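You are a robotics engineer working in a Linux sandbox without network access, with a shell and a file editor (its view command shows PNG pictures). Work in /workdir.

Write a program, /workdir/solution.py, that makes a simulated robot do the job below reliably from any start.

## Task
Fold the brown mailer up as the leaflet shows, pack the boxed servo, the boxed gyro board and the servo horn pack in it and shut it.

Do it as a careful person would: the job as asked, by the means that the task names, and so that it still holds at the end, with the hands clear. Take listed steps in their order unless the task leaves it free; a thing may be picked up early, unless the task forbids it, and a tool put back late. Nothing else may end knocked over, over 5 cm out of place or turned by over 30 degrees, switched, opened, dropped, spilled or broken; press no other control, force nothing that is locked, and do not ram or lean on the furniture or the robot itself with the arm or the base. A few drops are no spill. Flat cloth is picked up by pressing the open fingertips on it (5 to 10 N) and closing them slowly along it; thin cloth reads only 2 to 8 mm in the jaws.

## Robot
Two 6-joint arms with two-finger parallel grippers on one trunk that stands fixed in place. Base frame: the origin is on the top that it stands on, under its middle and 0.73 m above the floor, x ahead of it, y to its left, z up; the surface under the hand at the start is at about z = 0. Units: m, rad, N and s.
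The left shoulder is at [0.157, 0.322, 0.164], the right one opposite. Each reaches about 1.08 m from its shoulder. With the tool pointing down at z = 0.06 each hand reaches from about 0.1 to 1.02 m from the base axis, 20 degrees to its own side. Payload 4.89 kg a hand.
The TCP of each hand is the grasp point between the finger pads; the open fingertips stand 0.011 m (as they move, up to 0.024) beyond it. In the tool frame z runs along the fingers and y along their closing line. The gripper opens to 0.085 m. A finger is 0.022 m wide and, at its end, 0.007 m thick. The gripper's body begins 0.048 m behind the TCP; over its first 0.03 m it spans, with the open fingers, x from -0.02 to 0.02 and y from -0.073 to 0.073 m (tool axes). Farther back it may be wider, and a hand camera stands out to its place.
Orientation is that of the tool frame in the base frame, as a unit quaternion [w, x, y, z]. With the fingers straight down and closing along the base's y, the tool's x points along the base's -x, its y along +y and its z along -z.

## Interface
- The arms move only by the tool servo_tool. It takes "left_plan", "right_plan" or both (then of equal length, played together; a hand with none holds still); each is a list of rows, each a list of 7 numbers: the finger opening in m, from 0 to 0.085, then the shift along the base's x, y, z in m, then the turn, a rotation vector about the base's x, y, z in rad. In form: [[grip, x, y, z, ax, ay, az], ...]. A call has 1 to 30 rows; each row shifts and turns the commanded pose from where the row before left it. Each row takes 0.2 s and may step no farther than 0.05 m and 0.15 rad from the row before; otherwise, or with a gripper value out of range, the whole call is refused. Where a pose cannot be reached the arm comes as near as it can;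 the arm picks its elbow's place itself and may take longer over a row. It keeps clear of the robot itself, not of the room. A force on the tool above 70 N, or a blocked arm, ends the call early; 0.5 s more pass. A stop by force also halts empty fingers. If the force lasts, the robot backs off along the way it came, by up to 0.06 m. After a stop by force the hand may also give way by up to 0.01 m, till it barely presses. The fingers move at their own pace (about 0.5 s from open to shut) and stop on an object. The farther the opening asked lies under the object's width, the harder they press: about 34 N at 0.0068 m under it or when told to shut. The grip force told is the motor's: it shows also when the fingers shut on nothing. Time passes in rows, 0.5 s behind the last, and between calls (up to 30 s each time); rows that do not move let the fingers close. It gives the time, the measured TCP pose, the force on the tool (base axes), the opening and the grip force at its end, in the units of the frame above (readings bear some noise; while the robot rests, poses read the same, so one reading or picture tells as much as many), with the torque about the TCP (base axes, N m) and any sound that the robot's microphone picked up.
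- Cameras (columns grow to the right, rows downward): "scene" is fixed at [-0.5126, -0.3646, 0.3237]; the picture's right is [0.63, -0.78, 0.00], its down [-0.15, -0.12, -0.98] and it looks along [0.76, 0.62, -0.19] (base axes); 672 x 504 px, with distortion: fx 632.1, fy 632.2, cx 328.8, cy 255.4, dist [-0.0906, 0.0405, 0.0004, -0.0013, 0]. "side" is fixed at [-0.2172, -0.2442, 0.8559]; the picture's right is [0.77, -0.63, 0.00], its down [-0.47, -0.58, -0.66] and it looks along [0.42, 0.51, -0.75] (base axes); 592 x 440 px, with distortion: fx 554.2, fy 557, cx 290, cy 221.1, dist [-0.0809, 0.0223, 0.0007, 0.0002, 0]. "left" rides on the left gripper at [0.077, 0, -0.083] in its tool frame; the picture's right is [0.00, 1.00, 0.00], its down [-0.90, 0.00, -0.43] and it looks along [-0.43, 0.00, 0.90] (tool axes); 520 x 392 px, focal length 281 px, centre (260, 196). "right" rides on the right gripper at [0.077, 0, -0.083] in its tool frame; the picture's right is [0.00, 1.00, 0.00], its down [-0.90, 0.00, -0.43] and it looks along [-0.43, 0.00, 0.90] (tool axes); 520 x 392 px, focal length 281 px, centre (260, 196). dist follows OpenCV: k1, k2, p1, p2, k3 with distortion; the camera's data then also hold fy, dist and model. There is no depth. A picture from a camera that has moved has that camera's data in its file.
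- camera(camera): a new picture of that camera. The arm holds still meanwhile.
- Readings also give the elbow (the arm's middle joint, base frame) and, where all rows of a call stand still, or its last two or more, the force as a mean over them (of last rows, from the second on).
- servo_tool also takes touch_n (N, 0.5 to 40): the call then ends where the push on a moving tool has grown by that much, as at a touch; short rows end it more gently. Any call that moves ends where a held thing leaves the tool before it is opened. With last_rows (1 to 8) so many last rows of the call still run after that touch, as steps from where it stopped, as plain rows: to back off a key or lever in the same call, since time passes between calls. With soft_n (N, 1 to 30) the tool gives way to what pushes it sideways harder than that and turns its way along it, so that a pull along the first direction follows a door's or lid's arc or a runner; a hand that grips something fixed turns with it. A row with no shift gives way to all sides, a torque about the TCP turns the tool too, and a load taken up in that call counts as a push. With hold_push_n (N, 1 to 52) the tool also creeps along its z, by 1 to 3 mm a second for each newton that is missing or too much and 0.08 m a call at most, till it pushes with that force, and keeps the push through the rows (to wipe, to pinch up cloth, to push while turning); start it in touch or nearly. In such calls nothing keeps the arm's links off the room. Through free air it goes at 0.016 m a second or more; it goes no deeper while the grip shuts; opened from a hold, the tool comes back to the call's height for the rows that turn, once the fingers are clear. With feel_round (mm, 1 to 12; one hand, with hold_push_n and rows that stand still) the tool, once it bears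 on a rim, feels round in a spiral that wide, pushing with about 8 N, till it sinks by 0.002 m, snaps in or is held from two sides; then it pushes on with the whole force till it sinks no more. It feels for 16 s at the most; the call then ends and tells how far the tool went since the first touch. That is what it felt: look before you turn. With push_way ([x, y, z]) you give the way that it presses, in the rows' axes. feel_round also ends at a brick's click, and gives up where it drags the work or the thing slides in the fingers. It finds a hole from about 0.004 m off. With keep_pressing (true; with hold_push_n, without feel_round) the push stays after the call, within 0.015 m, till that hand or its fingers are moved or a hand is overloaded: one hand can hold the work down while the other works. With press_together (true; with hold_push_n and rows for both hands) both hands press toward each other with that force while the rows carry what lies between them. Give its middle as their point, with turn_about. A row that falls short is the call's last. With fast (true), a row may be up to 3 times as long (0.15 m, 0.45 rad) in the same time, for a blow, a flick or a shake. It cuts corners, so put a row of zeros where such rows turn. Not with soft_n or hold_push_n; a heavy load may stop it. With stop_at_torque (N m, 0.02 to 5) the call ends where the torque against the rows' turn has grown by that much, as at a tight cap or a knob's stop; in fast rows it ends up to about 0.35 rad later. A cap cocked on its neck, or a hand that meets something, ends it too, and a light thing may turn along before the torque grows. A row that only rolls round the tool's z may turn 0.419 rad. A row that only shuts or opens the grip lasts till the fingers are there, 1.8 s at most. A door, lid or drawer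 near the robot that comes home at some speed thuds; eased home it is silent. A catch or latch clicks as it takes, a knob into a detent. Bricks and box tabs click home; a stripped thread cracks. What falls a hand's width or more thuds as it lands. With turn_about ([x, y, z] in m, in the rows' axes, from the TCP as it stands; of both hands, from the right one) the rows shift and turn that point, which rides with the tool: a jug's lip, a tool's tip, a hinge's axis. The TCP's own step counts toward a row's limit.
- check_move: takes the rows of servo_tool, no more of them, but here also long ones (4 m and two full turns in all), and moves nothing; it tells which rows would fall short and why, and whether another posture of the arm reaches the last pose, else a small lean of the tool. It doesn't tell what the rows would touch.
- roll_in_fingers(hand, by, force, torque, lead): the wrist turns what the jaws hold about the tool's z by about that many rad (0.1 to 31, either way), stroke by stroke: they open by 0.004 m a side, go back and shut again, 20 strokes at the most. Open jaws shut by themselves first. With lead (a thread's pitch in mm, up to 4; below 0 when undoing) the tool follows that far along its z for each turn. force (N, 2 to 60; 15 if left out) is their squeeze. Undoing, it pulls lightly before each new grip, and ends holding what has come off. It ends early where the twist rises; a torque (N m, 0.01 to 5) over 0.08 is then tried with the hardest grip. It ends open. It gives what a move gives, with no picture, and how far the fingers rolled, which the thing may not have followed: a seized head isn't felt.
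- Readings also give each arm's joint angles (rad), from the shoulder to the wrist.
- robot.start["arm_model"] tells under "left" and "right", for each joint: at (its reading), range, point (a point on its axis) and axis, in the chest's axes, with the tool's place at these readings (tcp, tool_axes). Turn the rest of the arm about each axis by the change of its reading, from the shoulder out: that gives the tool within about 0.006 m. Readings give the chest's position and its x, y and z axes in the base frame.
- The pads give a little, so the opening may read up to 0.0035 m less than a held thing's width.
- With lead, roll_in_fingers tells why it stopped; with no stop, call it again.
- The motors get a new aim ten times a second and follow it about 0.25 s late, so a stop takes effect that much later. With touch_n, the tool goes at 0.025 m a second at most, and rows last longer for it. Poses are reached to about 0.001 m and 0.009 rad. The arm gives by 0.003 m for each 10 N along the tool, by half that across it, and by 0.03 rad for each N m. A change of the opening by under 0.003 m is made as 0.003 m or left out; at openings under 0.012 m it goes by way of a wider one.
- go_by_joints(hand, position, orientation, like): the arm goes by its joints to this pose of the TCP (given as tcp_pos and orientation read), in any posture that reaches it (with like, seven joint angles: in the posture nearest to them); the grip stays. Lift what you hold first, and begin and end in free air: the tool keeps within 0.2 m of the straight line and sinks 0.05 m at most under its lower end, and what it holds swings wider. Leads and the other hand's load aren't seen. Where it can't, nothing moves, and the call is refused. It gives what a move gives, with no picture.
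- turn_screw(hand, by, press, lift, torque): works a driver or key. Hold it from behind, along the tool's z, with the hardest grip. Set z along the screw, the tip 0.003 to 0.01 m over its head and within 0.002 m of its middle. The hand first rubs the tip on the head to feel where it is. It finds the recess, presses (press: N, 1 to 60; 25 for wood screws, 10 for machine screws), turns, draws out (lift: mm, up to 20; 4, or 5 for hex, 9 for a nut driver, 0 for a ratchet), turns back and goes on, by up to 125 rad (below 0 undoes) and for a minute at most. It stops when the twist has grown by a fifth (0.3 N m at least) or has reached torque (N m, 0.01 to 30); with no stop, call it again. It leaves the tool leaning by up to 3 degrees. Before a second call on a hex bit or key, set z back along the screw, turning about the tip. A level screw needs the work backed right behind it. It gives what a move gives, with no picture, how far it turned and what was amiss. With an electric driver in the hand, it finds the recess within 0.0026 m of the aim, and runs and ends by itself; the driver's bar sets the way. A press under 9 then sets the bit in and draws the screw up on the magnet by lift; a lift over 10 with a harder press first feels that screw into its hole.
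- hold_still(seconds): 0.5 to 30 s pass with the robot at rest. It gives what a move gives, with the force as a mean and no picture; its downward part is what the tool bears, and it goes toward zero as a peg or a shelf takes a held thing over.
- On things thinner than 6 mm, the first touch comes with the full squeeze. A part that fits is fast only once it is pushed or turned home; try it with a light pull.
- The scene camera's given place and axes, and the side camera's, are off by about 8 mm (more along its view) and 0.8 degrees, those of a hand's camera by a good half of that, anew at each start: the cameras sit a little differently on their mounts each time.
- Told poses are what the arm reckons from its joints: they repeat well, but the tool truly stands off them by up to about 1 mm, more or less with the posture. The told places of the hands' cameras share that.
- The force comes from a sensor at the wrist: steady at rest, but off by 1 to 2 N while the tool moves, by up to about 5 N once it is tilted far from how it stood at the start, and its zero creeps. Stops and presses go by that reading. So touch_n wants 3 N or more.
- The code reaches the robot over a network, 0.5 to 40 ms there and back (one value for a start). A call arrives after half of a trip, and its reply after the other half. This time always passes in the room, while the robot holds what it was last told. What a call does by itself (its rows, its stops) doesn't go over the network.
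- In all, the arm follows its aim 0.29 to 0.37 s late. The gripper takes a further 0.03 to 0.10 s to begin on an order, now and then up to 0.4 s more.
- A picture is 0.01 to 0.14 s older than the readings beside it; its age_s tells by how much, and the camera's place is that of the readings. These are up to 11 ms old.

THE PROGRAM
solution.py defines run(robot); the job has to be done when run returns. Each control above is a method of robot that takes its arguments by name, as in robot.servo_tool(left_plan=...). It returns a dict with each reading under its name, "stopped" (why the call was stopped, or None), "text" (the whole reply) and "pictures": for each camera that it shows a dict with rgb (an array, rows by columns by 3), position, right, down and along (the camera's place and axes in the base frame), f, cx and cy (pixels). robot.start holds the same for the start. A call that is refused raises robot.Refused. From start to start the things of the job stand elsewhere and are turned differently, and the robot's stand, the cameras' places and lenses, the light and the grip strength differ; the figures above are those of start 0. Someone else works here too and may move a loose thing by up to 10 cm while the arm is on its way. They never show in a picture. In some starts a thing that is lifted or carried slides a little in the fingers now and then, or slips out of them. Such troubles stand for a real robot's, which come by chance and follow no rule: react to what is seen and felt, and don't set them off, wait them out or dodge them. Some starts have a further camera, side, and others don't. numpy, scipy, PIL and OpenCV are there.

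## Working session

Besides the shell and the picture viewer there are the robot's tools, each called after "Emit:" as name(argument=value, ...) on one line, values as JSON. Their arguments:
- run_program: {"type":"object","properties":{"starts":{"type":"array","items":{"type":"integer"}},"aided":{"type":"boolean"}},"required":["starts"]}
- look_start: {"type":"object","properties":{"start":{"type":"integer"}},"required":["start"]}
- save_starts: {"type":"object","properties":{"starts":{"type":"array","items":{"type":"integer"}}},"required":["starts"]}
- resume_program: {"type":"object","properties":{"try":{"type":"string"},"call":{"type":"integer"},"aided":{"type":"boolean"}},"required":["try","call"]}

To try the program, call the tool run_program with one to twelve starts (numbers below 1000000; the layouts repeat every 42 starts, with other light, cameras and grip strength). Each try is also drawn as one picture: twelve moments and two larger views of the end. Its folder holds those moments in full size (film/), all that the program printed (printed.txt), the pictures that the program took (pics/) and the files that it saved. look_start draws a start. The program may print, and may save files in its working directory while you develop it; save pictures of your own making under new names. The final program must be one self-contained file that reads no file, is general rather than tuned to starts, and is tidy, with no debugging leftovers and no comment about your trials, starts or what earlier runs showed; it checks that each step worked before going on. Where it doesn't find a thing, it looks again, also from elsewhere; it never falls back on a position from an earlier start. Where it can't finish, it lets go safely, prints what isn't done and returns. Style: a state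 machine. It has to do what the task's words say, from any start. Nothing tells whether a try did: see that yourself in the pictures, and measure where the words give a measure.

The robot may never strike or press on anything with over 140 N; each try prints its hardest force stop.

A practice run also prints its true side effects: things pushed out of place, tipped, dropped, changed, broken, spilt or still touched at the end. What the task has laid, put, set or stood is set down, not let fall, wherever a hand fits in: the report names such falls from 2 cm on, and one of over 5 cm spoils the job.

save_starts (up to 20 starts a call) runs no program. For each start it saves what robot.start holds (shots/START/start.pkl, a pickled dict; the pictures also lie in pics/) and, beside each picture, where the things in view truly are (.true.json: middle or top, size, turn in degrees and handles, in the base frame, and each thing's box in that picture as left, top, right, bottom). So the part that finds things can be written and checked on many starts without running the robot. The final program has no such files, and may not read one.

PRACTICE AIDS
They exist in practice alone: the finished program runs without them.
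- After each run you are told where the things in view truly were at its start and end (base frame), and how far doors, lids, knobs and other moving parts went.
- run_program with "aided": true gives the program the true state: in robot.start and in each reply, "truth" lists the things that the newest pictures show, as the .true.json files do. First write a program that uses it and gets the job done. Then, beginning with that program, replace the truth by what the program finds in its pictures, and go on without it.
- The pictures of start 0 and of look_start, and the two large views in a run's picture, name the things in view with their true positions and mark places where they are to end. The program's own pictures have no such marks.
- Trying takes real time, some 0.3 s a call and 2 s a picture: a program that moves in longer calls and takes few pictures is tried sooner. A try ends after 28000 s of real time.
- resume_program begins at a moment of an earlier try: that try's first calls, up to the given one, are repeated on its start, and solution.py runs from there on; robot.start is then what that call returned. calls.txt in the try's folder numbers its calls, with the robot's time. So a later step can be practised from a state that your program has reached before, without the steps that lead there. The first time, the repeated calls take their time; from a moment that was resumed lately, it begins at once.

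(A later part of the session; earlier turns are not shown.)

```bash
cd /workdir && cat parts/p1_geometry.py parts/p2_arms.py
```

```text
"""Fold a mailer, pack three boxed parts in it and shut it, with two arms.

Lengths are in metres in the base frame. Places on the mailer are in millimetres in its own
frame: X to its right, Y toward the lid, Z up, from the middle of its base.
"""
import heapq
import itertools
from collections import Counter, namedtuple
from functools import cached_property, lru_cache

import cv2
import numpy as np
from scipy.linalg import block_diag
from scipy.optimize import least_squares
from scipy.spatial import cKDTree
from scipy.spatial.distance import cdist
from scipy.spatial.transform import Rotation

MM = 0.001
DEG = np.pi / 180
UP = np.array([0.0, 0.0, 1.0])
HANDS = ("left", "right")
FAR_AWAY = np.array([[9.0, 9.0, 9.0]])


class Trouble(Exception):
    """A step did not work."""


class NoWay(Trouble):
    """No plan was found for a step."""


class Knock(Trouble):
    """A travelling arm met something."""


# ---------------------------------------------------------------- geometry

def unit(v):
    v = np.asarray(v, float)
    return v / np.linalg.norm(v)


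def turn(rotvec):
    return cv2.Rodrigues(np.asarray(rotvec, float))[0]


def turn_between(first, second):
    return Rotation.from_matrix(second @ first.T).as_rotvec()


def wrap(angle):
    return (angle + np.pi) % (2 * np.pi) - np.pi


def heading(angle):
    return np.array([np.cos(angle), np.sin(angle), 0.0])


def other(hand):
    return "left" if hand == "right" else "right"


def tool_axes(camera_side, lean=0.0, toward=0.0):
    """Fingers down with the camera toward one heading, then the wrist leant toward another."""
    x = heading(camera_side)
    upright = np.column_stack([x, np.cross(-UP, x), -UP])
    return turn(lean * heading(toward + np.pi / 2)) @ upright


def dots(a, b, step):
    count = max(2, int(np.ceil(np.linalg.norm(np.subtract(b, a)) / step)) + 1)
    return np.linspace(a, b, count)


def lifted(flat, height):
    return np.column_stack([flat, np.full(len(flat), height)])


def thinned(points, step):
    return np.unique(np.round(points / step), axis=0) * step


class Placed:
    """A thing that lies on the table, with a frame of its own."""

    def __init__(self, centre, yaw):
        self.centre = np.array([centre[0], centre[1], 0.0])
        self.yaw = float(yaw)

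    @cached_property
    def axes(self):
        return turn(self.yaw * UP)

    def world(self, points):
        return self.centre + np.asarray(points, float) @ self.axes.T * MM

    def local(self, points):
        return (np.asarray(points, float) - self.centre) @ self.axes / MM

    def place(self, pose):
        """A pose of its own frame, in the base frame."""
        return self.centre + self.axes @ pose[0], self.axes @ pose[1]

    def apart(self, another):
        """How far it lies from another place, with a turn counted as the way of a point 17 cm out."""
        return np.hypot(np.linalg.norm(self.centre - another.centre), 0.17 * wrap(self.yaw - another.yaw))


def fill_outline(outline, step):
    """Points along the rim of a polygon and on a grid within it."""
    outline = np.asarray(outline, np.float32)
    rim = [dots(a, b, step)[:-1] for a, b in zip(outline, np.roll(outline, -1, 0))]
    low, high = outline.min(0), outline.max(0)
    grid = [(x, y) for x in np.arange(low[0], high[0], step) for y in np.arange(low[1], high[1], step)
            if cv2.pointPolygonTest(outline, (float(x), float(y)), True) > step / 2]
    return np.vstack(rim + [np.reshape(grid, (-1, 2))])


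# ---------------------------------------------------------------- the mailer

CARD = 3.0
WALL_Y = 56.5
EAR_X = 90.0
SIDE_X = 93.2
TOP_X = 156.3
INNER_X = 163.1
LID_Y = 119.6
WING_X = 82.0
FLAP_Y = 229.1
FRONT_EDGE = -118.5
FLAP_EDGE = 285.0
SIDE_EDGE = 222.0


def mirrored(half):
    return half + [(-x, y) for x, y in reversed(half)]


def panel_table():
    """Each panel's parent, a point of its crease, the way it extends and its flat outline."""
    table = {
        "base": (None, (0, 0), (0, 0), mirrored([(SIDE_X, -WALL_Y), (SIDE_X, WALL_Y)])),
        "front": ("base", (0, -WALL_Y), (0, -1),
                  mirrored([(3, -109), (8, -112.5), (10, FRONT_EDGE), (EAR_X, FRONT_EDGE), (EAR_X, -WALL_Y)])),
        "back": ("base", (0, WALL_Y), (0, 1), mirrored([(EAR_X, WALL_Y), (EAR_X, LID_Y)])),
        "lid": ("back", (0, LID_Y), (0, 1), mirrored([(WING_X, LID_Y), (WING_X, FLAP_Y)])),
        "flap": ("lid", (0, FLAP_Y), (0, 1),
                 mirrored([(77, FLAP_Y), (77, 265), (75, 274), (68, 282), (57, FLAP_EDGE)])),
    }
    ear = [(EAR_X, 59), (137, 59), (140, 62), (140, 102), (117, 115), (EAR_X, 117)]
    wing = [(WING_X, 120.5), (100, 126), (113, 136), (125, 150), (135, 166), (135, 203), (WING_X, 222)]
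    for side, s in (("left", -1), ("right", 1)):
        for name, parent, crease, outline in (
                ("front ear", "front", EAR_X, [(x, -y) for x, y in ear]),
                ("back ear", "back", EAR_X, ear),
                ("wing", "lid", WING_X, wing),
                ("outer", "base", SIDE_X, [(SIDE_X, -57.5), (TOP_X, -57.5), (TOP_X, 57.5), (SIDE_X, 57.5)]),
                ("top", side + " outer", TOP_X, [(TOP_X, -53.5), (INNER_X, -53.5), (INNER_X, 53.5), (TOP_X, 53.5)]),
                ("inner", side + " top", INNER_X, [(INNER_X, -53.5), (SIDE_EDGE, -51), (SIDE_EDGE, 51), (INNER_X, 53.5)])):
            table[f"{side} {name}"] = (parent, (s * crease, 0), (s, 0), [(s * x, y) for x, y in outline])
    return table


PANELS = panel_table()
PANEL_DOTS = {name: fill_outline(panel[3], 10.0) for name, panel in PANELS.items()}
SIDES = {"left": -1, "right": 1}


def side_panels(side):
    return tuple(f"{side} {name}" for name in ("outer", "top", "inner"))


def boxed_in(side):
    """The folds that stand square once this side wall is locked."""
    return "front", "back", f"{side} front ear", f"{side} back ear", *side_panels(side)


def is_rolled(folds, side):
    return min(folds[name] for name in side_panels(side)) > 75


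def is_flat(folds):
    return max(folds.values()) < 5


def loose_folds(folds):
    """The folds that may have changed unnoticed."""
    fixed = [name for side in SIDES if is_rolled(folds, side) for name in boxed_in(side)]
    return ["front"] if is_flat(folds) else [name for name in PANELS if name not in fixed]


def panel_frames(folds):
    """For fold angles in degrees, the turn and shift that take each panel from flat to its place."""
    frames = {}
    for name, (parent, crease, way, _) in PANELS.items():
        if parent is None:
            frames[name] = (np.eye(3), np.zeros(3))
            continue
        pivot = np.array([*crease, CARD / 2])
        fold = turn(np.array([way[1], -way[0], 0.0]) * folds.get(name, 0.0) * DEG)
        axes, shift = frames[parent]
        frames[name] = (axes @ fold, axes @ (pivot - fold @ pivot) + shift)
    return frames


def on_panel(folds, name, flat_point):
    axes, shift = panel_frames(folds)[name]
    return axes @ np.asarray(flat_point, float) + shift


def card_dots(folds, without=()):
    """Points all over the folded panels, in the mailer's frame."""
    frames = panel_frames(folds)
    return np.vstack([lifted(flat, CARD / 2) @ frames[name][0].T + frames[name][1]
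                      for name, flat in PANEL_DOTS.items() if name not in without])


class Mailer(Placed):
    """Where the mailer lies and how far each crease is folded."""

    def __init__(self, centre, yaw, folds=None):
        super().__init__(centre, yaw)
        self.folds = {name: 0.0 for name in PANELS} | dict(folds or {})

    def bent(self, folds):
        return Mailer(self.centre, self.yaw, self.folds | folds)

    def cloud(self):
        return self.world(card_dots(self.folds))


# ---------------------------------------------------------------- the boxed parts

# Each part's size in mm, and its range of hues in degrees (warm is 0, green 90).
PARTS = {
    "servo horn pack": ((50, 36, 17), (33, 66)),
    "boxed gyro board": ((54, 38, 17), (70, 135)),
    "boxed servo": ((58, 42, 20), (150, 220)),
}
BOX_CORNERS = np.array([(x, y, z) for x in np.linspace(-0.5, 0.5, 5) for y in np.linspace(-0.5, 0.5, 4) for z in (0.0, 1.0)])


class Part(Placed):
    """A boxed part that lies with its length along its own X."""

    def __init__(self, name, centre, yaw):
        super().__init__(centre, yaw)
        self.name = name

    def cloud(self):
        return self.world(BOX_CORNERS * PARTS[self.name][0])


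# ---------------------------------------------------------------- the arms' build

SHOULDER = np.array([0.06, -0.42, 0.164])
MIRROR = np.diag([1.0, -1.0, 1.0])
UPPER_ARM, FOREARM, WRIST_SIDE, WRIST_LINK, TOOL_LENGTH = 0.425, 0.392, 0.134, 0.1, 0.242
JOINT_LOW = np.array([-2.9, -1.55, 0.2, -1.05, 0.3, -2.98])
JOINT_HIGH = np.array([2.9, 1.85, 2.8, 4.65, 2.84, 2.98])
CAMERA_PLACE = np.array([0.077, 0.0, -0.083])
CAMERA_AXES = np.column_stack([[0, 1, 0], unit([-0.9026, 0, -0.4305]), unit([-0.4305, 0, 0.9026])])
WIDE_OPEN = 0.085


def foot_of(hand):
    return SHOULDER * [1, -1 if hand == "left" else 1, 0]


def tip_length(opening):
    """How far the fingertips stand beyond the TCP."""
    return np.sqrt(0.0575 ** 2 - (opening / 2 - 0.0057) ** 2) - 0.033


def tip_pose(tip, axes, opening=0.0):
    """The TCP pose that puts the middle between the fingertips at tip."""
    return np.asarray(tip) - axes[:, 2] * tip_length(opening), axes


def solve_joints(hand, pose):
    """Joint angles for a TCP pose with the elbow up, or None."""
    place, axes = pose
    if hand == "left":
        place, axes = MIRROR @ place, MIRROR @ axes @ MIRROR
    z = axes[:, 2]
    wrist = place - TOOL_LENGTH * z - SHOULDER
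    reach = np.hypot(wrist[0], wrist[1])
    if reach < WRIST_SIDE + 0.03:
        return None
    pan = wrap(np.arctan2(wrist[1], wrist[0]) - np.arcsin(WRIST_SIDE / reach))
    ahead, aside = heading(pan), heading(pan + np.pi / 2)
    bend = np.arccos(np.clip(z @ aside, -0.999, 0.999))
    link = np.cross(z, aside) / np.sin(bend)
    end = wrist - WRIST_LINK * link
    out, high = end @ ahead, end[2]
    cosine = (out ** 2 + high ** 2 - UPPER_ARM ** 2 - FOREARM ** 2) / (2 * UPPER_ARM * FOREARM)
    if abs(cosine) > 1:
        return None
    elbow = np.arccos(cosine)
    lift = np.arctan2(out, high) - np.arctan2(FOREARM * np.sin(elbow), UPPER_ARM + FOREARM * cosine)
    pitch = (lift + elbow - np.arctan2(-link[2], link @ ahead) + 1.335) % (2 * np.pi) - 1.335
    roll = np.arctan2(np.cross(axes[:, 0], link) @ z, -link @ axes[:, 0])
    joints = np.array([pan, lift, elbow, pitch, bend, roll])
    return joints if np.all((joints > JOINT_LOW) & (joints < JOINT_HIGH)) else None


def skeleton(hand, joints):
    """The TCP pose, and the rows shoulder, sideways axis, elbow, forearm's end, wrist centre."""
    pan, lift, elbow, pitch, bend, roll = joints
    ahead, aside = heading(pan), heading(pan + np.pi / 2)

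    def raised(angle):
        return np.sin(angle) * ahead + np.cos(angle) * UP

    middle = SHOULDER + UPPER_ARM * raised(lift)
    end = middle + FOREARM * raised(lift + elbow)
    link = raised(lift + elbow - pitch + np.pi / 2)
    across = raised(lift + elbow - pitch + np.pi)
    wrist = end + WRIST_SIDE * aside + WRIST_LINK * link
    z = np.cos(bend) * aside + np.sin(bend) * across
    normal = np.sin(bend) * aside - np.cos(bend) * across
    x = -np.cos(roll) * link + np.sin(roll) * normal
    y = np.sin(roll) * link + np.cos(roll) * normal
    place, axes = wrist + TOOL_LENGTH * z, np.column_stack([x, y, z])
    bones = np.array([SHOULDER, aside, middle, end, wrist])
    if hand == "left":
        return (MIRROR @ place, MIRROR @ axes @ MIRROR), bones @ MIRROR
    return (place, axes), bones


def balls(a, b, radius, step):
    centres = dots(a, b, step)
    return np.column_stack([centres, np.full(len(centres), radius)])


@lru_cache(maxsize=None)
def hand_balls(opening_mm):
    """The gripper and its camera as balls (x, y, z, radius) in the tool frame."""
    half, tip = opening_mm * MM / 2, tip_length(opening_mm * MM)
    swing = 0.699 - np.arcsin((half - 0.0057) / 0.0575)
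    crank = (0.0306 + 0.0317 * np.cos(swing - 0.119), -0.0835 + 0.0317 * np.sin(swing - 0.119))
    knuckle = (half + 0.0255, tip - 0.051)
    parts = [balls((0, 0, -0.138), (0, 0, -0.102), 0.0385, 0.018),
             balls((0.083, -0.011, -0.093), (0.083, 0.011, -0.093), 0.018, 0.011),
             balls((0.05, 0, -0.1), (0.05, 0, -0.12), 0.018, 0.02)]
    parts += [balls((-0.042, y, -0.09), (-0.042, y, -0.11), 0.015, 0.02) for y in (-0.01, 0.01)]
    for x, a, b, radius in (
            (0.007, (half + 0.0035, tip - 0.004), (half + 0.0035, tip - 0.036), 0.004),
            (0.006, (half + 0.006, tip - 0.036), knuckle, 0.007),
            (0.006, knuckle, crank, 0.007),
            (0.006, crank, (0.0306, -0.0835), 0.008),
            (0.012, (0.0132, -0.0775), (half + 0.0065, tip - 0.0445), 0.0075)):
        parts += [balls((u * x, v * a[0], a[1]), (u * x, v * b[0], b[1]), radius, 0.011)
                  for u in (-1, 1) for v in (-1, 1)]
    return np.vstack(parts)


def place_hand(pose, opening):
    shape = hand_balls(round(opening / MM))
    return np.column_stack([pose[0] + shape[:, :3] @ pose[1].T, shape[:, 3]])


def spread(a, b, radius, count):
    share = np.linspace(0, 1, count)[:, None]
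    return np.hstack([a + share * (b - a), np.full((count, 1), radius)])


class Body:
    """One arm in one posture, as groups of balls."""

    def __init__(self, hand, joints, opening):
        pose, (shoulder, aside, middle, end, wrist) = skeleton(hand, joints)
        z = pose[1][:, 2]
        self.joints, self.place = joints, pose[0]
        self.outreach = np.cross(wrist - shoulder, aside)[2] * (1 if hand == "right" else -1)
        swinging = np.vstack([spread(shoulder + 0.038 * aside, shoulder + 0.158 * aside, 0.061, 5),
                              spread(shoulder + 0.138 * aside, middle + 0.138 * aside, 0.052, 14)])
        self.upper = np.vstack([spread(shoulder - 0.1 * UP, shoulder + 0.02 * UP, 0.061, 5), swinging])
        self.fore = np.vstack([spread(middle + 0.027 * aside, middle + 0.147 * aside, 0.056, 5),
                               spread(middle + 0.007 * aside, end + 0.007 * aside, 0.041, 14)])
        self.wrist = np.vstack([spread(end - 0.013 * aside, end + WRIST_SIDE * aside, 0.041, 7),
                                spread(end + WRIST_SIDE * aside, wrist, 0.041, 5),
                                spread(wrist - 0.02 * z, wrist + 0.1 * z, 0.041, 6)])
        self.hand = place_hand(pose, opening)
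        self.links = np.vstack([self.fore, self.wrist])
        self.moving = np.vstack([self.links, self.hand])
        self.arm = np.vstack([self.upper, self.links])
        self.whole = np.vstack([self.arm, self.hand])
        self.swept = np.vstack([swinging, self.moving])

    def gaps(self):
        """The room to itself, the pole, the table and the walls, beyond the margins to keep."""
        flat, radii = self.whole[:, :2], self.whole[:, 3:]
        return {
            "joints": 0.15 * np.minimum(self.joints - JOINT_LOW, JOINT_HIGH - self.joints).min() - 0.01,
            "outreach": self.outreach - 0.11,
            "itself": min(gap(np.vstack([self.wrist, self.hand]), self.upper) - 0.04, gap(self.hand, self.fore) - 0.02),
            "pole": gap(self.moving, POLE) - 0.008,
            "table": (self.links[:, 2] - self.links[:, 3]).min() - 0.02,
            "room": min((flat - radii - ROOM_LOW).min(), (ROOM_HIGH - flat - radii).min()),
        }

    def gaps_to(self, near):
        return {
            "arm": min(gap(self.whole, near.upper) - 0.04, gap(self.upper, near.moving) - 0.04,
                       gap(self.moving, near.links) - 0.025, gap(self.links, near.hand) - 0.025),
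            "hand": gap(self.hand, near.hand) - 0.008,
        }


def gap(a, b):
    return (cdist(a[:, :3], b[:, :3]) - a[:, 3:] - b[:, 3]).min()


def clearance(tree, shape):
    """The room between balls and a tree of points."""
    return min(1.0, (tree.query(shape[:, :3], distance_upper_bound=0.15)[0] - shape[:, 3]).min())


POLE = np.vstack([balls((0, 0, 0.01), (0, 0, 0.065), 0.056, 0.02), balls((0, 0, 0.1), (-0.167, 0, 0.8), 0.028, 0.02)])
ROOM_LOW, ROOM_HIGH = np.array([-0.24, -0.92]), np.array([0.665, 0.8])


# Postures in which an arm waits: facing ahead, inward or outward.
RESTS = np.array([(pan, lift, elbow, lift + elbow, np.pi / 2, 0.0)
                  for pan, lift, elbow in ((-0.1, -0.3, 1.25), (1.25, -0.55, 1.42), (-1.0, -0.45, 1.33))])
RESTING = {hand: [Body(hand, joints, WIDE_OPEN) for joints in RESTS] for hand in HANDS}
SWINGING = np.vstack([Body(hand, RESTS[0] + [pan, 0.3, 0, 0, 0, 0], WIDE_OPEN).upper[5:13]
                      for hand in HANDS for pan in (0.0, 0.3, 0.6, 0.9, 1.2)])
JOINT_WEIGHT = np.array([0.7, 0.7, 0.55, 0.3, 0.28, 0.1])


class Surroundings:
    """Tells how much room a travelling arm has, beyond the margins that it should keep."""

    def __init__(self, hand, opening, neighbour, cloud, margin=0.02, inset=None):
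        self.hand, self.opening, self.neighbour, self.margin, self.inset = hand, opening, neighbour, margin, inset
        self.tree = cKDTree(cloud)

    def gaps(self, joints):
        body = Body(self.hand, joints, self.opening)
        return {**body.gaps(), **body.gaps_to(self.neighbour),
                "low": (body.hand[:, 2] - body.hand[:, 3]).min() - self.margin,
                "things": min(clearance(self.tree, body.moving) - self.margin, clearance(self.tree, body.swept) - 0.012),
                "over the table": self.inset(body.place) - 0.05 if self.inset else 1.0}

    def room(self, joints):
        return -1.0 if joints is None else min(self.gaps(joints).values())


def line(a, b, weights, step):
    return np.linspace(a, b, int(np.linalg.norm((b - a) * weights) / step) + 2)


def plan_path(gaps, start, goal, weights, low, high, rounds):
    """States that lead from start to goal with no gap shut (two trees grown together), or None."""
    rng = np.random.default_rng(1)
    at_goal = gaps(goal)
    allowed = {name: min(0.0, value - 0.001, at_goal[name] - 0.001) for name, value in gaps(start).items()}

    def clear(state):
        return all(value >= allowed.get(name, 0.0) for name, value in gaps(state).items())

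    def free(a, b):
        return all(clear(state) for state in rng.permutation(line(a, b, weights, 0.012)[1:]))

    def grow(tree, aim, far):
        distances = np.linalg.norm((np.array([node for node, _ in tree]) - aim) * weights, axis=1)
        nearest = int(np.argmin(distances))
        node = tree[nearest][0]
        new = node + min(1.0, far / max(distances[nearest], 1e-6)) * (aim - node)
        if not free(node, new):
            return None
        tree.append((new, nearest))
        return new

    def branch(tree):
        nodes, index = [], len(tree) - 1
        while index is not None:
            node, index = tree[index]
            nodes.append(node)
        return nodes

    if free(start, goal):
        return [start, goal]
    trees = [[(start, None)], [(goal, None)]]
    for count in range(rounds):
        new = grow(trees[count % 2], rng.uniform(low, high), 0.12)
        if new is not None and grow(trees[1 - count % 2], new, np.inf) is not None:
            path = branch(trees[0])[::-1] + branch(trees[1])[1:]
            break
    else:
        return None
    path = [path[0]] + [state for a, b in zip(path, path[1:]) for state in line(a, b, weights, 0.06)[1:]]
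    short = [start]
    while len(path) > 1:
        skip = next(k for k in range(len(path) - 1, 0, -1) if k == 1 or free(path[0], path[k]))
        path = path[skip:]
        short.append(path[0])
    return short


def plan_travel(space, start, goal):
    """TCP poses that take an arm from one posture to another through free space, or None."""
    slack = np.array([0.4, 0.6, 0.6, 0.6, 0.5, 0.6])
    low = np.maximum(np.minimum(start, goal) - slack, JOINT_LOW)
    high = np.minimum(np.maximum(start, goal) + slack, JOINT_HIGH)
    path = plan_path(space.gaps, start, goal, JOINT_WEIGHT, low, high, 2000)
    return path and [skeleton(space.hand, joints)[0]
                     for a, b in zip(path, path[1:]) for joints in (*line(a, b, JOINT_WEIGHT, 0.035)[1:], b)]


# ---------------------------------------------------------------- driving the arms

class Arms:
    """Moves the hands and keeps the newest readings."""

    def __init__(self, robot):
        self.robot = robot
        self.reading = robot.start
        self.grip = {hand: WIDE_OPEN for hand in HANDS}
        self.aim = {hand: self.pose(hand) for hand in HANDS}
        self.clicks = 0

    def keep(self, reading):
        self.reading = reading
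        self.clicks += sum(row.count("click") for row in reading["text"].splitlines() if row.startswith("heard"))

    def pose(self, hand):
        w, x, y, z = self.reading[hand + "_orientation"]
        return np.array(self.reading[hand + "_tcp_pos"]), Rotation.from_quat([x, y, z, w]).as_matrix()

    def opening(self, hand):
        return float(np.clip(self.reading[hand + "_opening"], 0.0, WIDE_OPEN))

    def tip(self, hand):
        place, axes = self.pose(hand)
        return place + axes[:, 2] * tip_length(self.opening(hand))

    def force(self, hand):
        return np.array(self.reading[hand + "_wrist_force"])

    def squeezes(self, hand):
        return self.reading[hand + "_finger_force"] > 3

    def joints(self, hand):
        return np.delete(self.reading[hand + "_joint angles"], 2)

    def body(self, hand):
        return Body(hand, self.joints(hand), self.opening(hand))

    def play(self, hand, rows, **options):
        """Runs rows of (opening, shift, turn); tells whether they ran without a stop."""
        plan = [[float(opening), *map(float, shift), *map(float, rotvec)] for opening, shift, rotvec in rows]
        for first in range(0, len(plan), 30):
            try:
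                self.keep(self.robot.servo_tool(**{hand + "_plan": plan[first:first + 30]}, **options))
            except self.robot.Refused as refusal:
                self.aim[hand] = self.pose(hand)
                raise Trouble(f"a move was refused: {refusal}") from refusal
            if self.reading["stopped"] or options:
                self.aim[hand] = self.pose(hand)
            if self.reading["stopped"]:
                return False
        return True

    def follow(self, hand, poses, step=0.02, openings=None, **options):
        """Goes through the poses in straight rows of at most this step."""
        rows, (place, axes) = [], self.aim[hand]
        for index, pose in enumerate(poses):
            if openings is not None:
                self.grip[hand] = openings[index]
            shift, rotvec = pose[0] - place, turn_between(axes, pose[1])
            count = int(max(np.linalg.norm(shift) / step, np.linalg.norm(rotvec) / min(0.14, 12 * step))) + 1
            rows += [(self.grip[hand], shift / count, rotvec / count)] * count
            place, axes = self.aim[hand] = pose
        return self.play(hand, rows, **options)

    def shift(self, hand, by, step=0.02, **options):
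        place, axes = self.aim[hand]
        return self.follow(hand, [(place + by, axes)], step, **options)

    def stand(self, hand, rows=2, **options):
        return self.play(hand, [(self.grip[hand], np.zeros(3), np.zeros(3))] * rows, **options)

    def set_grip(self, hand, opening, rows=2):
        if abs(opening - self.grip[hand]) > 1e-4:
            self.grip[hand] = opening
            self.stand(hand, rows)

    def miss(self, hand, pose):
        place, axes = self.pose(hand)
        return np.linalg.norm(place - pose[0]) + 0.1 * np.linalg.norm(turn_between(axes, pose[1]))

    def wait(self, seconds):
        self.keep(self.robot.hold_still(seconds=float(seconds)))

    def surroundings(self, hand, cloud, *margins):
        return Surroundings(hand, max(self.opening(hand), self.grip[hand]), self.body(other(hand)), cloud, *margins)

    def travel(self, hand, pose, space):
        """Goes to a pose along a planned way through free space; tells whether it got there without a stop."""
        goal = solve_joints(hand, pose)
        poses = None if goal is None else plan_travel(space, self.joints(hand), goal)
        if poses is None:
            raise NoWay(f"there is no free way for the {hand} hand")
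        self.aim[hand] = self.pose(hand)
        if not self.follow(hand, poses, 0.048) and "left the tool" not in self.reading["stopped"]:
            passed = int(np.argmin([self.miss(hand, step) for step in poses]))
            self.follow(hand, [self.pose(hand), *poses[:passed][:-4:-1]])
            raise Knock(f"the {hand} arm met something on its way")
        return self.miss(hand, pose) < 0.006
```

```bash
cd /workdir && cat parts/p3_strokes.py
```

```text
# ---------------------------------------------------------------- strokes, in the mailer's own frame

WALKING_GAP = 0.05
FINGER_WIDTH, FINGER_THICK = 0.022, 0.007
PINCH_OPEN = 0.03
FRONT_TOP, FIRST_LIFT, BACK_LIFT, BACK_TOP = 146, 95, 132, 140
GRIP_HEIGHT = 5.0
PACKING_LEAN = 8


class Stroke:
    """A way for one hand: named parts, each a list of (pose, opening, folds reached there)."""

    def __init__(self, folds, touches, **notes):
        self.folds, self.touches, self.notes = folds, touches, notes
        self.parts = {"come": []}

    def add(self, part, pose, opening=0.0, folds=None):
        self.parts.setdefault(part, []).append((pose, opening, {**self.folds, **(folds or {})}))

    def come(self, pose, opening, *offsets):
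        """The approach: from the first offset (mm) through the others to the pose."""
        for offset in (*offsets, (0, 0, 0)):
            self.add("come", (pose[0] + np.multiply(offset, MM), pose[1]), opening)

    def leave(self, key, *offsets):
        pose, opening, folds = key
        for offset in offsets:
            self.add("leave", (pose[0] + np.multiply(offset, MM), pose[1]), opening, folds)

    @cached_property
    def spot(self):
        """Tells a hold from other holds."""
        place, axes = self.parts["come"][-1][0]
        return tuple(np.round([*place, *axes.flat], 4))

    @cached_property
    def samples(self):
        """Keys that lie about 3 cm apart, with the ends of all parts."""
        kept = []
        for keys in self.parts.values():
            for key in keys:
                far = not kept or np.linalg.norm(key[0][0] - kept[-1][0][0]) + 0.25 * np.linalg.norm(
                    turn_between(key[0][1], kept[-1][0][1])) > 0.03
                if far or key is keys[-1]:
                    kept.append(key)
        return kept


def tool(camera_side, lean=0.0, toward=0.0, sx=1, sy=1):
    """Tool axes from degrees, mirrored in X or Y where sx or sy is negative."""
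    return np.diag([sx, sy, 1]) @ tool_axes(camera_side * DEG, lean * DEG, toward * DEG) @ np.diag([1, sx * sy, 1])


def between(first, last, share):
    return np.add(first, share * np.subtract(last, first))


def steps(first, last, step):
    return np.linspace(first, last, int(abs(last - first) / step) + 2)


def touch_pose(folds, panel, flat, axes, opening=0.0, off=0.0):
    """The pose in which the fingertips' nearest corner or edge lies on a panel's outer face."""
    frame, shift = panel_frames(folds)[panel]
    into = frame[:, 2]
    sizes = np.array([FINGER_WIDTH / 2, FINGER_THICK + opening / 2])
    corner = axes[:, :2] @ (sizes * np.clip(into @ axes[:, :2] / 0.15, -1, 1))
    return tip_pose((frame @ [*flat, -off] + shift) * MM - corner, axes, opening)


def edge_pose(contact, inward, upright, finger, engaged, pitch, roll=0.0, yaw=0.0):
    """The pose in which one finger's side bears on a card's edge, some mm above its tip."""
    along = np.cross(UP, inward)
    tilt = turn(UP * yaw * DEG) @ turn(inward * roll * DEG) @ turn(-along * pitch * DEG)
    offset = finger * (WALKING_GAP + FINGER_THICK) / 2 * along + FINGER_WIDTH / 2 * inward + engaged * MM * UP
    return tip_pose(contact - tilt @ offset, tilt @ upright, WALKING_GAP)


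# The two fingers take turns to bear on the edge and lift it, while the free one reaches lower:
# (finger, mm of it below the edge, height of the edge, pitch, roll, yaw), and the rows to get there.
WALK = [((1, 3, 3, 0, 0, -3), 0), ((1, 3, 11.5, 0, 8, -3), 4), ((1, 3, 11.5, 0, 8, 0), 2), ((-1, 11, 11.5, 0, 8, 0), 0),
        ((-1, 11, 11.5, 0, 8, 3), 2), ((-1, 11, 20, 0, -8, 3), 6), ((-1, 11, 20, 0, -8, 0), 2), ((1, 19, 20, 0, -8, 0), 0),
        ((1, 19, 20, 0, -8, -3), 2), ((1, 19, 21, 0, 0, -3), 3), ((1, 19, 21, 0, 0, 0), 2), ((1, 19, 30, 25, 0, 0), 6)]


def raising(folds, panel, touches, reach, top, camera, pitch):
    """Lifts a flat panel by the edge that lies reach mm from its crease and folds it to an angle."""
    _, crease, way, _ = PANELS[panel]
    outward = np.array([*way, 0.0])
    along = np.cross(UP, -outward)
    hinge = np.array([*crease, 0.0])
    bearing = np.arctan2(way[1], way[0])
    upright = tool_axes(bearing + camera * DEG)
    stroke = Stroke(folds, touches, inward=-outward)

    def on_edge(finger, engaged, high, *tilts):
        spot = hinge + np.sqrt(reach ** 2 - (high - CARD) ** 2) * outward + high * UP
        return edge_pose(spot * MM + finger * (WALKING_GAP + FINGER_THICK) / 2 * along, -outward, upright,
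                         finger, engaged, *tilts)

    def pose_at(angle):
        lean = np.interp(angle, [35, 65], [25, pitch])
        if angle + lean < 90:
            return on_edge(0, 19, CARD + (reach - 1.5) * np.sin(angle * DEG), lean)
        return touch_pose({**folds, panel: angle}, panel, (hinge + (reach - 17) * outward)[:2],
                          turn(-along * lean * DEG) @ upright, WALKING_GAP)

    start = np.arcsin(27 / reach) / DEG
    if folds[panel] > start + 3:
        start = folds[panel] - 3
        first = pose_at(start)
        stroke.come((first[0] + 12 * outward * MM, first[1]), WALKING_GAP, 10 * outward + 70 * UP)
    else:
        first = on_edge(*WALK[0][0])
        stroke.come((first[0] + (9 * outward + 8 * UP) * MM, first[1]), WALKING_GAP, 70 * UP)
        stroke.add("felt", first, WALKING_GAP)
        for (before, _), (after, rows) in zip(WALK, WALK[1:]):
            for row in range(rows):
                stroke.add("walk", on_edge(*between(before, after, (row + 1) / rows)), WALKING_GAP)
    for angle in steps(start, top, 5)[1:]:
        stroke.add("fold", pose_at(angle), WALKING_GAP, {panel: angle})
    for key in stroke.parts["fold"][-2::-1]:
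        if key[2][panel] > sprung_back(top) - 8:
            stroke.add("back", *key)
    last = stroke.parts["back"][-1]
    stroke.leave((last[0], last[1], {panel: sprung_back(top)}), 15 * outward, 20 * outward + 60 * UP)
    return stroke


def sprung_back(angle):
    """The angle at which a crease rests after it was held at this one."""
    return 0.64 * angle - 7


def front_strokes(folds):
    touches = ("front", "left front ear", "right front ear")
    return [raising(folds, "front", touches, -FRONT_EDGE - WALL_Y, FRONT_TOP, camera, pitch)
            for camera, pitch in ((0, 0), (0, 25), (180, 0), (180, 25))]


def back_strokes(folds, top):
    return [raising(folds, "back", ("lid", "flap"), FLAP_EDGE - WALL_Y, top, camera, pitch)
            for pitch in (25, 5) for camera in (0, 180)]


def lift_strokes(folds, side):
    return [raising(folds, side + " outer", side_panels(side), SIDE_EDGE - SIDE_X, 80, camera, pitch)
            for camera, pitch in ((0, 10), (180, 10))]


def sweeping(folds, panel, flat, top, axes_at, come, leave, sink=0.0):
    """Pushes an upright panel round its crease with the shut fingertips, and then some mm straight down."""
    stroke = Stroke(folds, (panel,))
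    start, rest = folds[panel], sprung_back(top + sink)
    stroke.come(touch_pose(folds, panel, flat, axes_at(start / top), off=9), 0.0, *come)
    for angle in steps(start, top, 8):
        pose = touch_pose({**folds, panel: angle}, panel, flat, axes_at(angle / top))
        stroke.add("fold", pose, 0.0, {panel: angle})
    if sink:
        stroke.add("fold", (pose[0] - sink * MM * UP, pose[1]), 0.0, {panel: top + 0.7 * sink})
    for key in stroke.parts["fold"][-2::-1]:
        if key[2][panel] > rest - 10:
            stroke.add("back", *key)
    last = stroke.parts["back"][-1]
    stroke.leave((last[0], 0.0, {panel: rest}), *leave)
    return stroke


def back_press_strokes(folds, sink):
    """Folds the raised back wall far forward, close to its crease, so that the lid's own crease takes no load."""
    start = folds["back"]

    def axes_at(angle, camera, last, toward):
        lean = np.interp(angle, [start, 125], [115 - start + 12 * (camera != 90), last])
        return tool(camera, lean, toward)

    return [sweeping(folds, "back", (0, WALL_Y + 50), BACK_TOP, lambda share: axes_at(share * BACK_TOP, *style),
                     [(0, 50, 45)], [(0, 15, 5), (0, 55, 45)], sink)
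            for style in ((90, 20, 90), (90, 0, 90), (0, 20, 90), (180, 20, 90), (0, 0, 90), (180, 0, 90))]


def back_ear_strokes(folds, side):
    s = SIDES[side]
    wall = turn([(folds["back"] - 90) * DEG, 0, 0])
    styles = [((315, 45, 5), (250, 30, -60)), ((270, 55, -10), (270, 30, -60)), ((270, 45, 5), (240, 25, -40)),
              ((270, 45, -20), (240, 25, -40)), ((45, 45, -20), (20, 45, -35)), ((90, 55, 5), (50, 45, -35))]
    return [sweeping(folds, side + " back ear", (s * 128, WALL_Y + 13), 162,
                     lambda share: wall @ tool(*between(first, last, share), s),
                     [(s * 60, 0, 25), (s * 30, 0, 0)], [(s * 20, -5, 5), (s * 50, -10, 50)])
            for first, last in styles]


def front_ear_strokes(folds, side):
    s = SIDES[side]
    styles = [((270, 15, -30), (270, 15, 20)), ((270, 15, -30), (270, 30, -10)), ((225, 15, -30), (225, 15, 20)),
              ((315, 30, -20), (300, 15, 10)), ((90, 30, -70), (90, 30, -10))]
    return [sweeping(folds, side + " front ear", (s * 126, -WALL_Y - 18), 160,
                     lambda share: tool(*between(first, last, share), s),
                     [(s * 10, -5, 70), (0, -5, 0)], [(s * 10, 0, 5), (s * 20, 0, 70)])
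            for first, last in styles]


def upright_strokes(folds, side):
    """Pushes the back wall forward, by the root of a wing, till its ears stand on the base."""
    s = SIDES[side]
    wing = side + " wing"
    strokes = []
    start = min(folds["back"], 80) - 3
    for camera, lean in ((270, 28), (315, 28), (0, 28), (90, 28), (180, 38), (45, 28)):
        axes = tool(camera, lean, 35, s)
        stroke = Stroke(folds, (wing,))

        def pose_at(back, lid=0.0, off=0.0):
            return touch_pose({**folds, "back": back, "lid": lid}, wing, (s * 104, LID_Y + 68), axes, off=off)

        stroke.come(pose_at(start, off=10), 0.0, (s * 45, 25, 50))
        for back, lid in [(back, 0) for back in steps(start, 91, 5)] + [(91, 6)]:
            stroke.add("fold", pose_at(back, lid), 0.0, {"back": max(back, folds["back"]), "lid": lid})
        for back in (91, 88, 85, 82, 78):
            stroke.add("back", pose_at(back), 0.0, {"back": max(back, 87)})
        stroke.leave(stroke.parts["back"][-1], (s * 45, 25, 50))
        strokes.append(stroke)
    return strokes


def roll_strokes(folds, side):
    """One finger rolls the inner wall over the ears while the other backs the outer wall, or first rights a sprung one."""
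    s = SIDES[side]
    names = side_panels(side)
    strokes = []
    for camera, lean in ((270, 8), (270, 22)):
        axes = tool(camera, lean, 270)
        stroke = Stroke(folds, (*names, side + " front ear", side + " back ear"))

        def spot_at(angles, radius):
            return on_panel({**folds, **dict(zip(names, angles))}, names[2], (s * (INNER_X + radius), -4, 0))

        def key_at(angles, radius, opening=WALKING_GAP, finger_edge=FINGER_THICK):
            spot = spot_at(angles, radius)
            if sum(angles) < 90:
                spot[0] = spot_at(angles, SIDE_EDGE - INNER_X)[0]
            pose = tip_pose(spot * MM + [s * (opening / 2 + finger_edge), 0, 0], axes, opening)
            return pose, opening, {**folds, **dict(zip(names, angles))}

        def backing(outer, opening, off=0.0):
            tilt, bent = turn([0, s * 18 * DEG, 0]), {**folds, names[0]: outer}
            spot = on_panel(bent, names[0], (s * (TOP_X - 10), -4, 0)) + [s * off, 0, 0]
            return tip_pose(spot * MM - tilt[:, 0] * s * opening / 2, tilt @ axes, opening), opening, bent

        start = [folds[name] for name in names]
        if start[1] > 20:
            stroke.come(*backing(start[0], 0.08, 16)[:2], (s * 10, 0, 80))
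            for outer, opening in [(outer, 0.08) for outer in steps(start[0], 89, 8)] + [(89, 0.06), (89, 0.045)]:
                stroke.add("fold", *backing(outer, opening))
        else:
            first = key_at(start, 42)[0]
            stroke.come((first[0] + [s * 0.015, 0, -0.004], axes), WALKING_GAP, (s * 10, 0, 70))
            for share in steps(0, 1, 0.2)[1:]:
                stroke.add("fold", *key_at(between(start, (88, 8, 8), share), 42))
            for top, inner, radius in ((20, 10, 40), (32, 12, 36), (45, 12, 32), (58, 12, 30), (70, 12, 30), (80, 14, 32)):
                stroke.add("fold", *key_at((90, top, inner), radius))
        for inner, radius in ((14, 36), (28, 39), (40, 44), (52, 48), (61, 50), (69, 50), (76, 49), (83, 48), (88, 48)):
            opening = (SIDE_X + 2 - s * spot_at((90, 90, inner), radius)[0]) * MM
            stroke.add("shut", *key_at((90, 90, inner), radius, opening, 0.0))
        last = stroke.parts["shut"][-1]
        stroke.leave((last[0], PINCH_OPEN, last[2]), (0, 0, 0), -75 * axes[:, 2])
        for high in (88, 74):
            stroke.add("seat", tip_pose(np.array([s * 88, 0, high]) * MM, tool(camera, lean - 8, 270)), 0.0, last[2])
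        strokes.append(stroke)
    return strokes


def wing_strokes(folds, side):
    """One finger folds a wing over while the other backs the lid."""
    s = SIDES[side]
    wing = side + " wing"
    strokes = []
    for camera, lean in ((0, 50), (0, 62), (180, 68)):
        axes = tool(camera, lean, 0, s)
        corner = FINGER_WIDTH / 2 * np.array([s * np.cos(lean * DEG), 0, -np.sin(lean * DEG)])
        stroke = Stroke(folds, (wing, "lid"))
        lid_back = on_panel(folds, "lid", (0, LID_Y + 60, 0))[1]

        def key_at(angle, off=0.0):
            depth = np.interp(angle, [90, 150], [43, 37])
            spot = on_panel({**folds, wing: angle}, wing, (s * (WING_X + depth), LID_Y + 62, -off))
            opening = WALKING_GAP if angle < 90 else min(WALKING_GAP, (lid_back - spot[1]) * MM)
            behind = opening / 2 + FINGER_THICK * np.clip((95 - angle) / 10, 0, 1)
            return tip_pose(spot * MM + corner + [0, behind, 0], axes, opening), opening, {wing: angle}

        stroke.come(key_at(0, 12)[0], WALKING_GAP, (s * 45, 0, 45))
        for angle in steps(0, 152, 8):
            stroke.add("fold", *key_at(angle))
        for angle in (135, 120, 105, 90, 78):
            stroke.add("back", *key_at(angle))
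        last = stroke.parts["back"][-1]
        stroke.leave((last[0], last[1], {wing: 90}), (s * 15, 0, 5), (s * 50, 0, 50))
        strokes.append(stroke)
    return strokes


def lid_shape(folds, lid, flap):
    """The folds with the lid this far forward of upright, and the flap at this angle to it."""
    return folds | {"lid": lid + 90 - folds["back"], "flap": flap}


def flap_strokes(folds):
    """Takes the flap loosely between the fingers and bends it forward, with the lid leant back."""
    strokes = []
    first, last, rest = (folds["lid"] + folds["back"] - 90, folds["flap"]), (-20, 104), (-6, 56)
    for camera, x in ((0, 0), (180, 0), (0, 25), (180, -25)):
        stroke = Stroke(folds, ("lid", "flap"))

        def key_at(angles, opening=0.004):
            bent, axes = lid_shape(folds, *angles), turn([sum(angles) * DEG, 0, 0]) @ tool(camera)
            return tip_pose(on_panel(bent, "flap", (x, FLAP_Y + 12, CARD / 2)) * MM, axes, opening), opening, bent

        pose = key_at(first, PINCH_OPEN)[0]
        stroke.come(pose, PINCH_OPEN, -75 * pose[1][:, 2])
        for share in steps(0, 1, 0.06):
            stroke.add("fold", *key_at(between(first, last, share)))
        for share in (0.33, 0.67, 1):
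            stroke.add("back", *key_at(between(last, rest, share)))
        free = key_at(rest, PINCH_OPEN)
        stroke.leave(free, (0, 0, 0), -65 * free[0][1][:, 2])
        strokes.append(stroke)
    return strokes


# The lid's angle from upright, the flap's fold, how far from its crease a finger bears on it, and the hand's forward lean.
TUCK = [(0, 35, 44, -25), (0, 55, 42, -25), (0, 72, 39, -25), (2, 88, 36, -22), (8, 100, 34, -13), (18, 110, 33, -5),
        (30, 116, 32, 3), (42, 118, 32, 13), (53, 118, 32, 22), (62, 115, 32, 28), (67, 110, 32, 30)]
TUCK_GAP = 0.036


def lid_strokes(folds):
    """One finger bends the flap under and puts it in behind the front wall, while the other brings the lid down and home."""
    strokes = []
    start = min(folds["lid"] + folds["back"] - 90, 55)
    for camera, x in ((0, 0), (180, 0), (0, 25), (180, -25)):
        stroke = Stroke(folds, ("lid", "flap", "front"))

        def key_at(lid, flap, panel, y, lean, opening, aside):
            bent, tilt = lid_shape(folds, lid, flap), turn([lean * DEG, 0, 0])
            return tip_pose(on_panel(bent, panel, (x, y, 0)) * MM + aside * tilt[:, 1], tilt @ tool(camera), opening), opening, bent

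        for lid, flap, radius, lean in TUCK:
            ahead = start * max(0, 1 - lid / 62)
            edge = FINGER_THICK * np.clip((90 + lean - lid - flap) / 9, 0, 1)
            stroke.add("fold", *key_at(lid + ahead, flap, "flap", FLAP_Y + radius, lean + ahead, TUCK_GAP, TUCK_GAP / 2 + edge))
        for lid, lean, opening in ((69, 16, 0.04), (72, 0, 0.044), (80, 0, 0.044), (88, 0, 0.044)):
            stroke.add("shut", *key_at(lid, 180 - lid, "lid", FLAP_Y - 30, lean, opening, -opening / 2))
        place, axes = stroke.parts["fold"][0][0]
        stroke.come((place + [0, 0.008, 0.008], axes), TUCK_GAP, (0, 15, 40))
        stroke.leave(stroke.parts["shut"][-1], 70 * UP)
        strokes.append(stroke)
    return strokes


def grasp_stroke(name, camera, lean, toward):
    """Takes a part between the fingers or sets it down, in the part's own frame."""
    span = PARTS[name][0][1 if camera % 180 == 0 else 0] * MM
    stroke = Stroke({}, (), span=span, lean=lean)
    high = GRIP_HEIGHT * MM + FINGER_WIDTH / 2 * np.sin(lean * DEG)
    stroke.come(tip_pose(high * UP, tool(camera, lean, toward), span), span + 0.024, 85 * UP, 30 * UP)
    return stroke


def packing_grasps(name):
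    return [grasp_stroke(name, camera, PACKING_LEAN, camera) for camera in (0, 180)]


def any_grasps(name):
    return [grasp_stroke(name, camera, lean, camera + back) for lean in (0, 22, 45) for camera in (0, 180, 90, 270)
            for back in ((0, 180) if lean else (0,))]


def packing_strokes(folds, name, x, end):
    """Sets a part down in the mailer at x, with its length along Y, and pushes it along to end."""
    grasp = packing_grasps(name)[0]
    span = grasp.notes["span"]
    place, axes = Placed((x * MM, -0.003), 270 * DEG).place(grasp.parts["come"][-1][0])
    stroke = Stroke(folds, (), span=span)
    stroke.come((place + CARD * MM * UP, axes), span, (0, -5, 100), (0, 0, 30), (0, 0, 12))
    stroke.leave((stroke.parts["come"][-1][0], span + 0.008, folds), (0, 0, 25), (0, -5, 85))
    if end != x:
        behind = np.sign(x - end) * (span / 2 + FINGER_THICK) / MM
        for spot, high in ((x + 1.3 * behind, 45), (x + 1.3 * behind, 10), (end + behind, 10), (x + behind, 10), (x + behind, 95)):
            stroke.add("push", tip_pose(np.array([spot, -3, high]) * MM, axes))
    return [stroke]


# Places on the flat blank's rim where a fingertip can push, each with the heading into the card.
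PUSH_SPOTS = [((s * x, y), 90 + s * (inward - 90)) for s in (-1, 1) for x, y, inward in (
    (30, FRONT_EDGE, 90), (75, FRONT_EDGE, 90), (140, -88, 180), (172, -53, 90), (204, -52, 90), (SIDE_EDGE + 2, -32, 180),
    (SIDE_EDGE + 2, 32, 180), (204, 52, 270), (172, 53, 270), (140, 88, 180), (135, 185, 180), (110, 212, 250),
    (77, 252, 180), (36, FLAP_EDGE, 270))]
PUSH_STYLES = [(camera, lean, toward) for lean, toward in ((0, 0), (25, 0), (25, 90), (25, 270)) for camera in (0, 90, 180, 270)]
BLANK_MIDDLE, BLANK_RADIUS = np.array([0.0, 40.0, 0.0]), 125.0


def slid(blank, spot, bearing, length):
    """Where the flat blank gets to when a spot of it is pushed some mm, toward a bearing that turns with it."""
    arm, force = np.array([*spot, 0.0]) - BLANK_MIDDLE, heading(bearing * DEG)
    spin = np.cross(arm, force)[2] / BLANK_RADIUS ** 2
    way = length / np.linalg.norm(force + spin * np.cross(UP, arm))
    angle = spin * way
    middle = BLANK_MIDDLE + way * np.sinc(angle / 2 / np.pi) * heading(bearing * DEG + angle / 2)
    return Mailer(blank.world(middle - turn(angle * UP) @ BLANK_MIDDLE), blank.yaw + angle, blank.folds)


@lru_cache(maxsize=None)
def pushing(spot, inward, style, veer=0, length=0):
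    """Slides the flat blank by its rim with the shut fingertips, which rest on the table."""
    camera, lean, toward = style
    axes, into = tool(inward + camera, lean, inward + toward), heading(inward * DEG)
    sizes = np.array([FINGER_WIDTH / 2, FINGER_THICK])
    tip = np.array([*spot, 0.0]) * MM - into * (sizes @ np.abs(into @ axes[:, :2])) + UP * (sizes @ np.abs(axes[2, :2]))
    pose = tip_pose(tip, axes)
    stroke = Stroke({}, ())
    stroke.come((pose[0] + (9 * UP - 8 * into) * MM, axes), 0.0, 65 * UP)
    if length:
        for way in steps(0, length, 15):
            stroke.add("push", slid(Mailer((0, 0), 0), spot, inward + veer, way).place(pose))
        stroke.leave(stroke.parts["push"][-1], 3 * UP - 3 * into, 70 * UP - 3 * into)
    return stroke


def pressing(folds, spot, touches, axes, force, opening=0.0):
    """Holds the mailer down with the fingertips."""
    stroke = Stroke(folds, touches, press=force)
    pose = tip_pose(np.multiply(spot, MM), axes, opening)
    stroke.come((pose[0] + 0.012 * UP, axes), opening, -80 * axes[:, 2])
    stroke.add("hold", (pose[0] + 0.002 * UP, axes), opening)
    return stroke


def pinching(folds, x, lean, camera):
    """Holds the mailer by its front wall."""
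    stroke = Stroke(folds, ("front",))
    axes = tool(camera, lean, 0)
    pose = tip_pose(np.array([x, -WALL_Y, 36]) * MM, axes, CARD * MM)
    stroke.come(pose, 0.04, -70 * axes[:, 2])
    stroke.add("hold", pose)
    return stroke


def carrying_strokes(folds):
    return [pinching(folds, x, lean, camera) for x, lean in ((0, 0), (30, 20), (-30, -20)) for camera in (0, 180)]


def base_holds(folds):
    return [pressing(folds, (s * x, 35, CARD), ("base",), tool(camera, lean, toward, s), 30)
            for x, camera, lean, toward in ((45, 90, 35, 90), (45, 45, 35, 45), (0, 135, 20, 45)) for s in SIDES.values()]


def side_holds(folds):
    return [pressing(folds, (s * 148, -22, CARD), (side + " outer",), tool(camera, lean, toward, s), 35)
            for camera, lean, toward in ((20, 30, 20), (-20, 30, -20), (50, 30, 50), (320, 42, 50))
            for side, s in SIDES.items()]


def front_holds(folds, side):
    """Holds that leave this side free."""
    s = SIDES[side]
    return [pinching(folds, -s * x, -s * lean, camera)
            for x, lean in ((50, 15), (55, 0), (55, 28)) for camera in (90 + 90 * s, 90 - 90 * s)]


def top_holds(folds):
    """Holds on the top of a finished side wall."""
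    return [pressing(folds, (s * 99, y, 65), side_panels(side), tool(0, 20, 0, s), 28, 0.045)
            for y in (-10, 10) for side, s in SIDES.items()]
```

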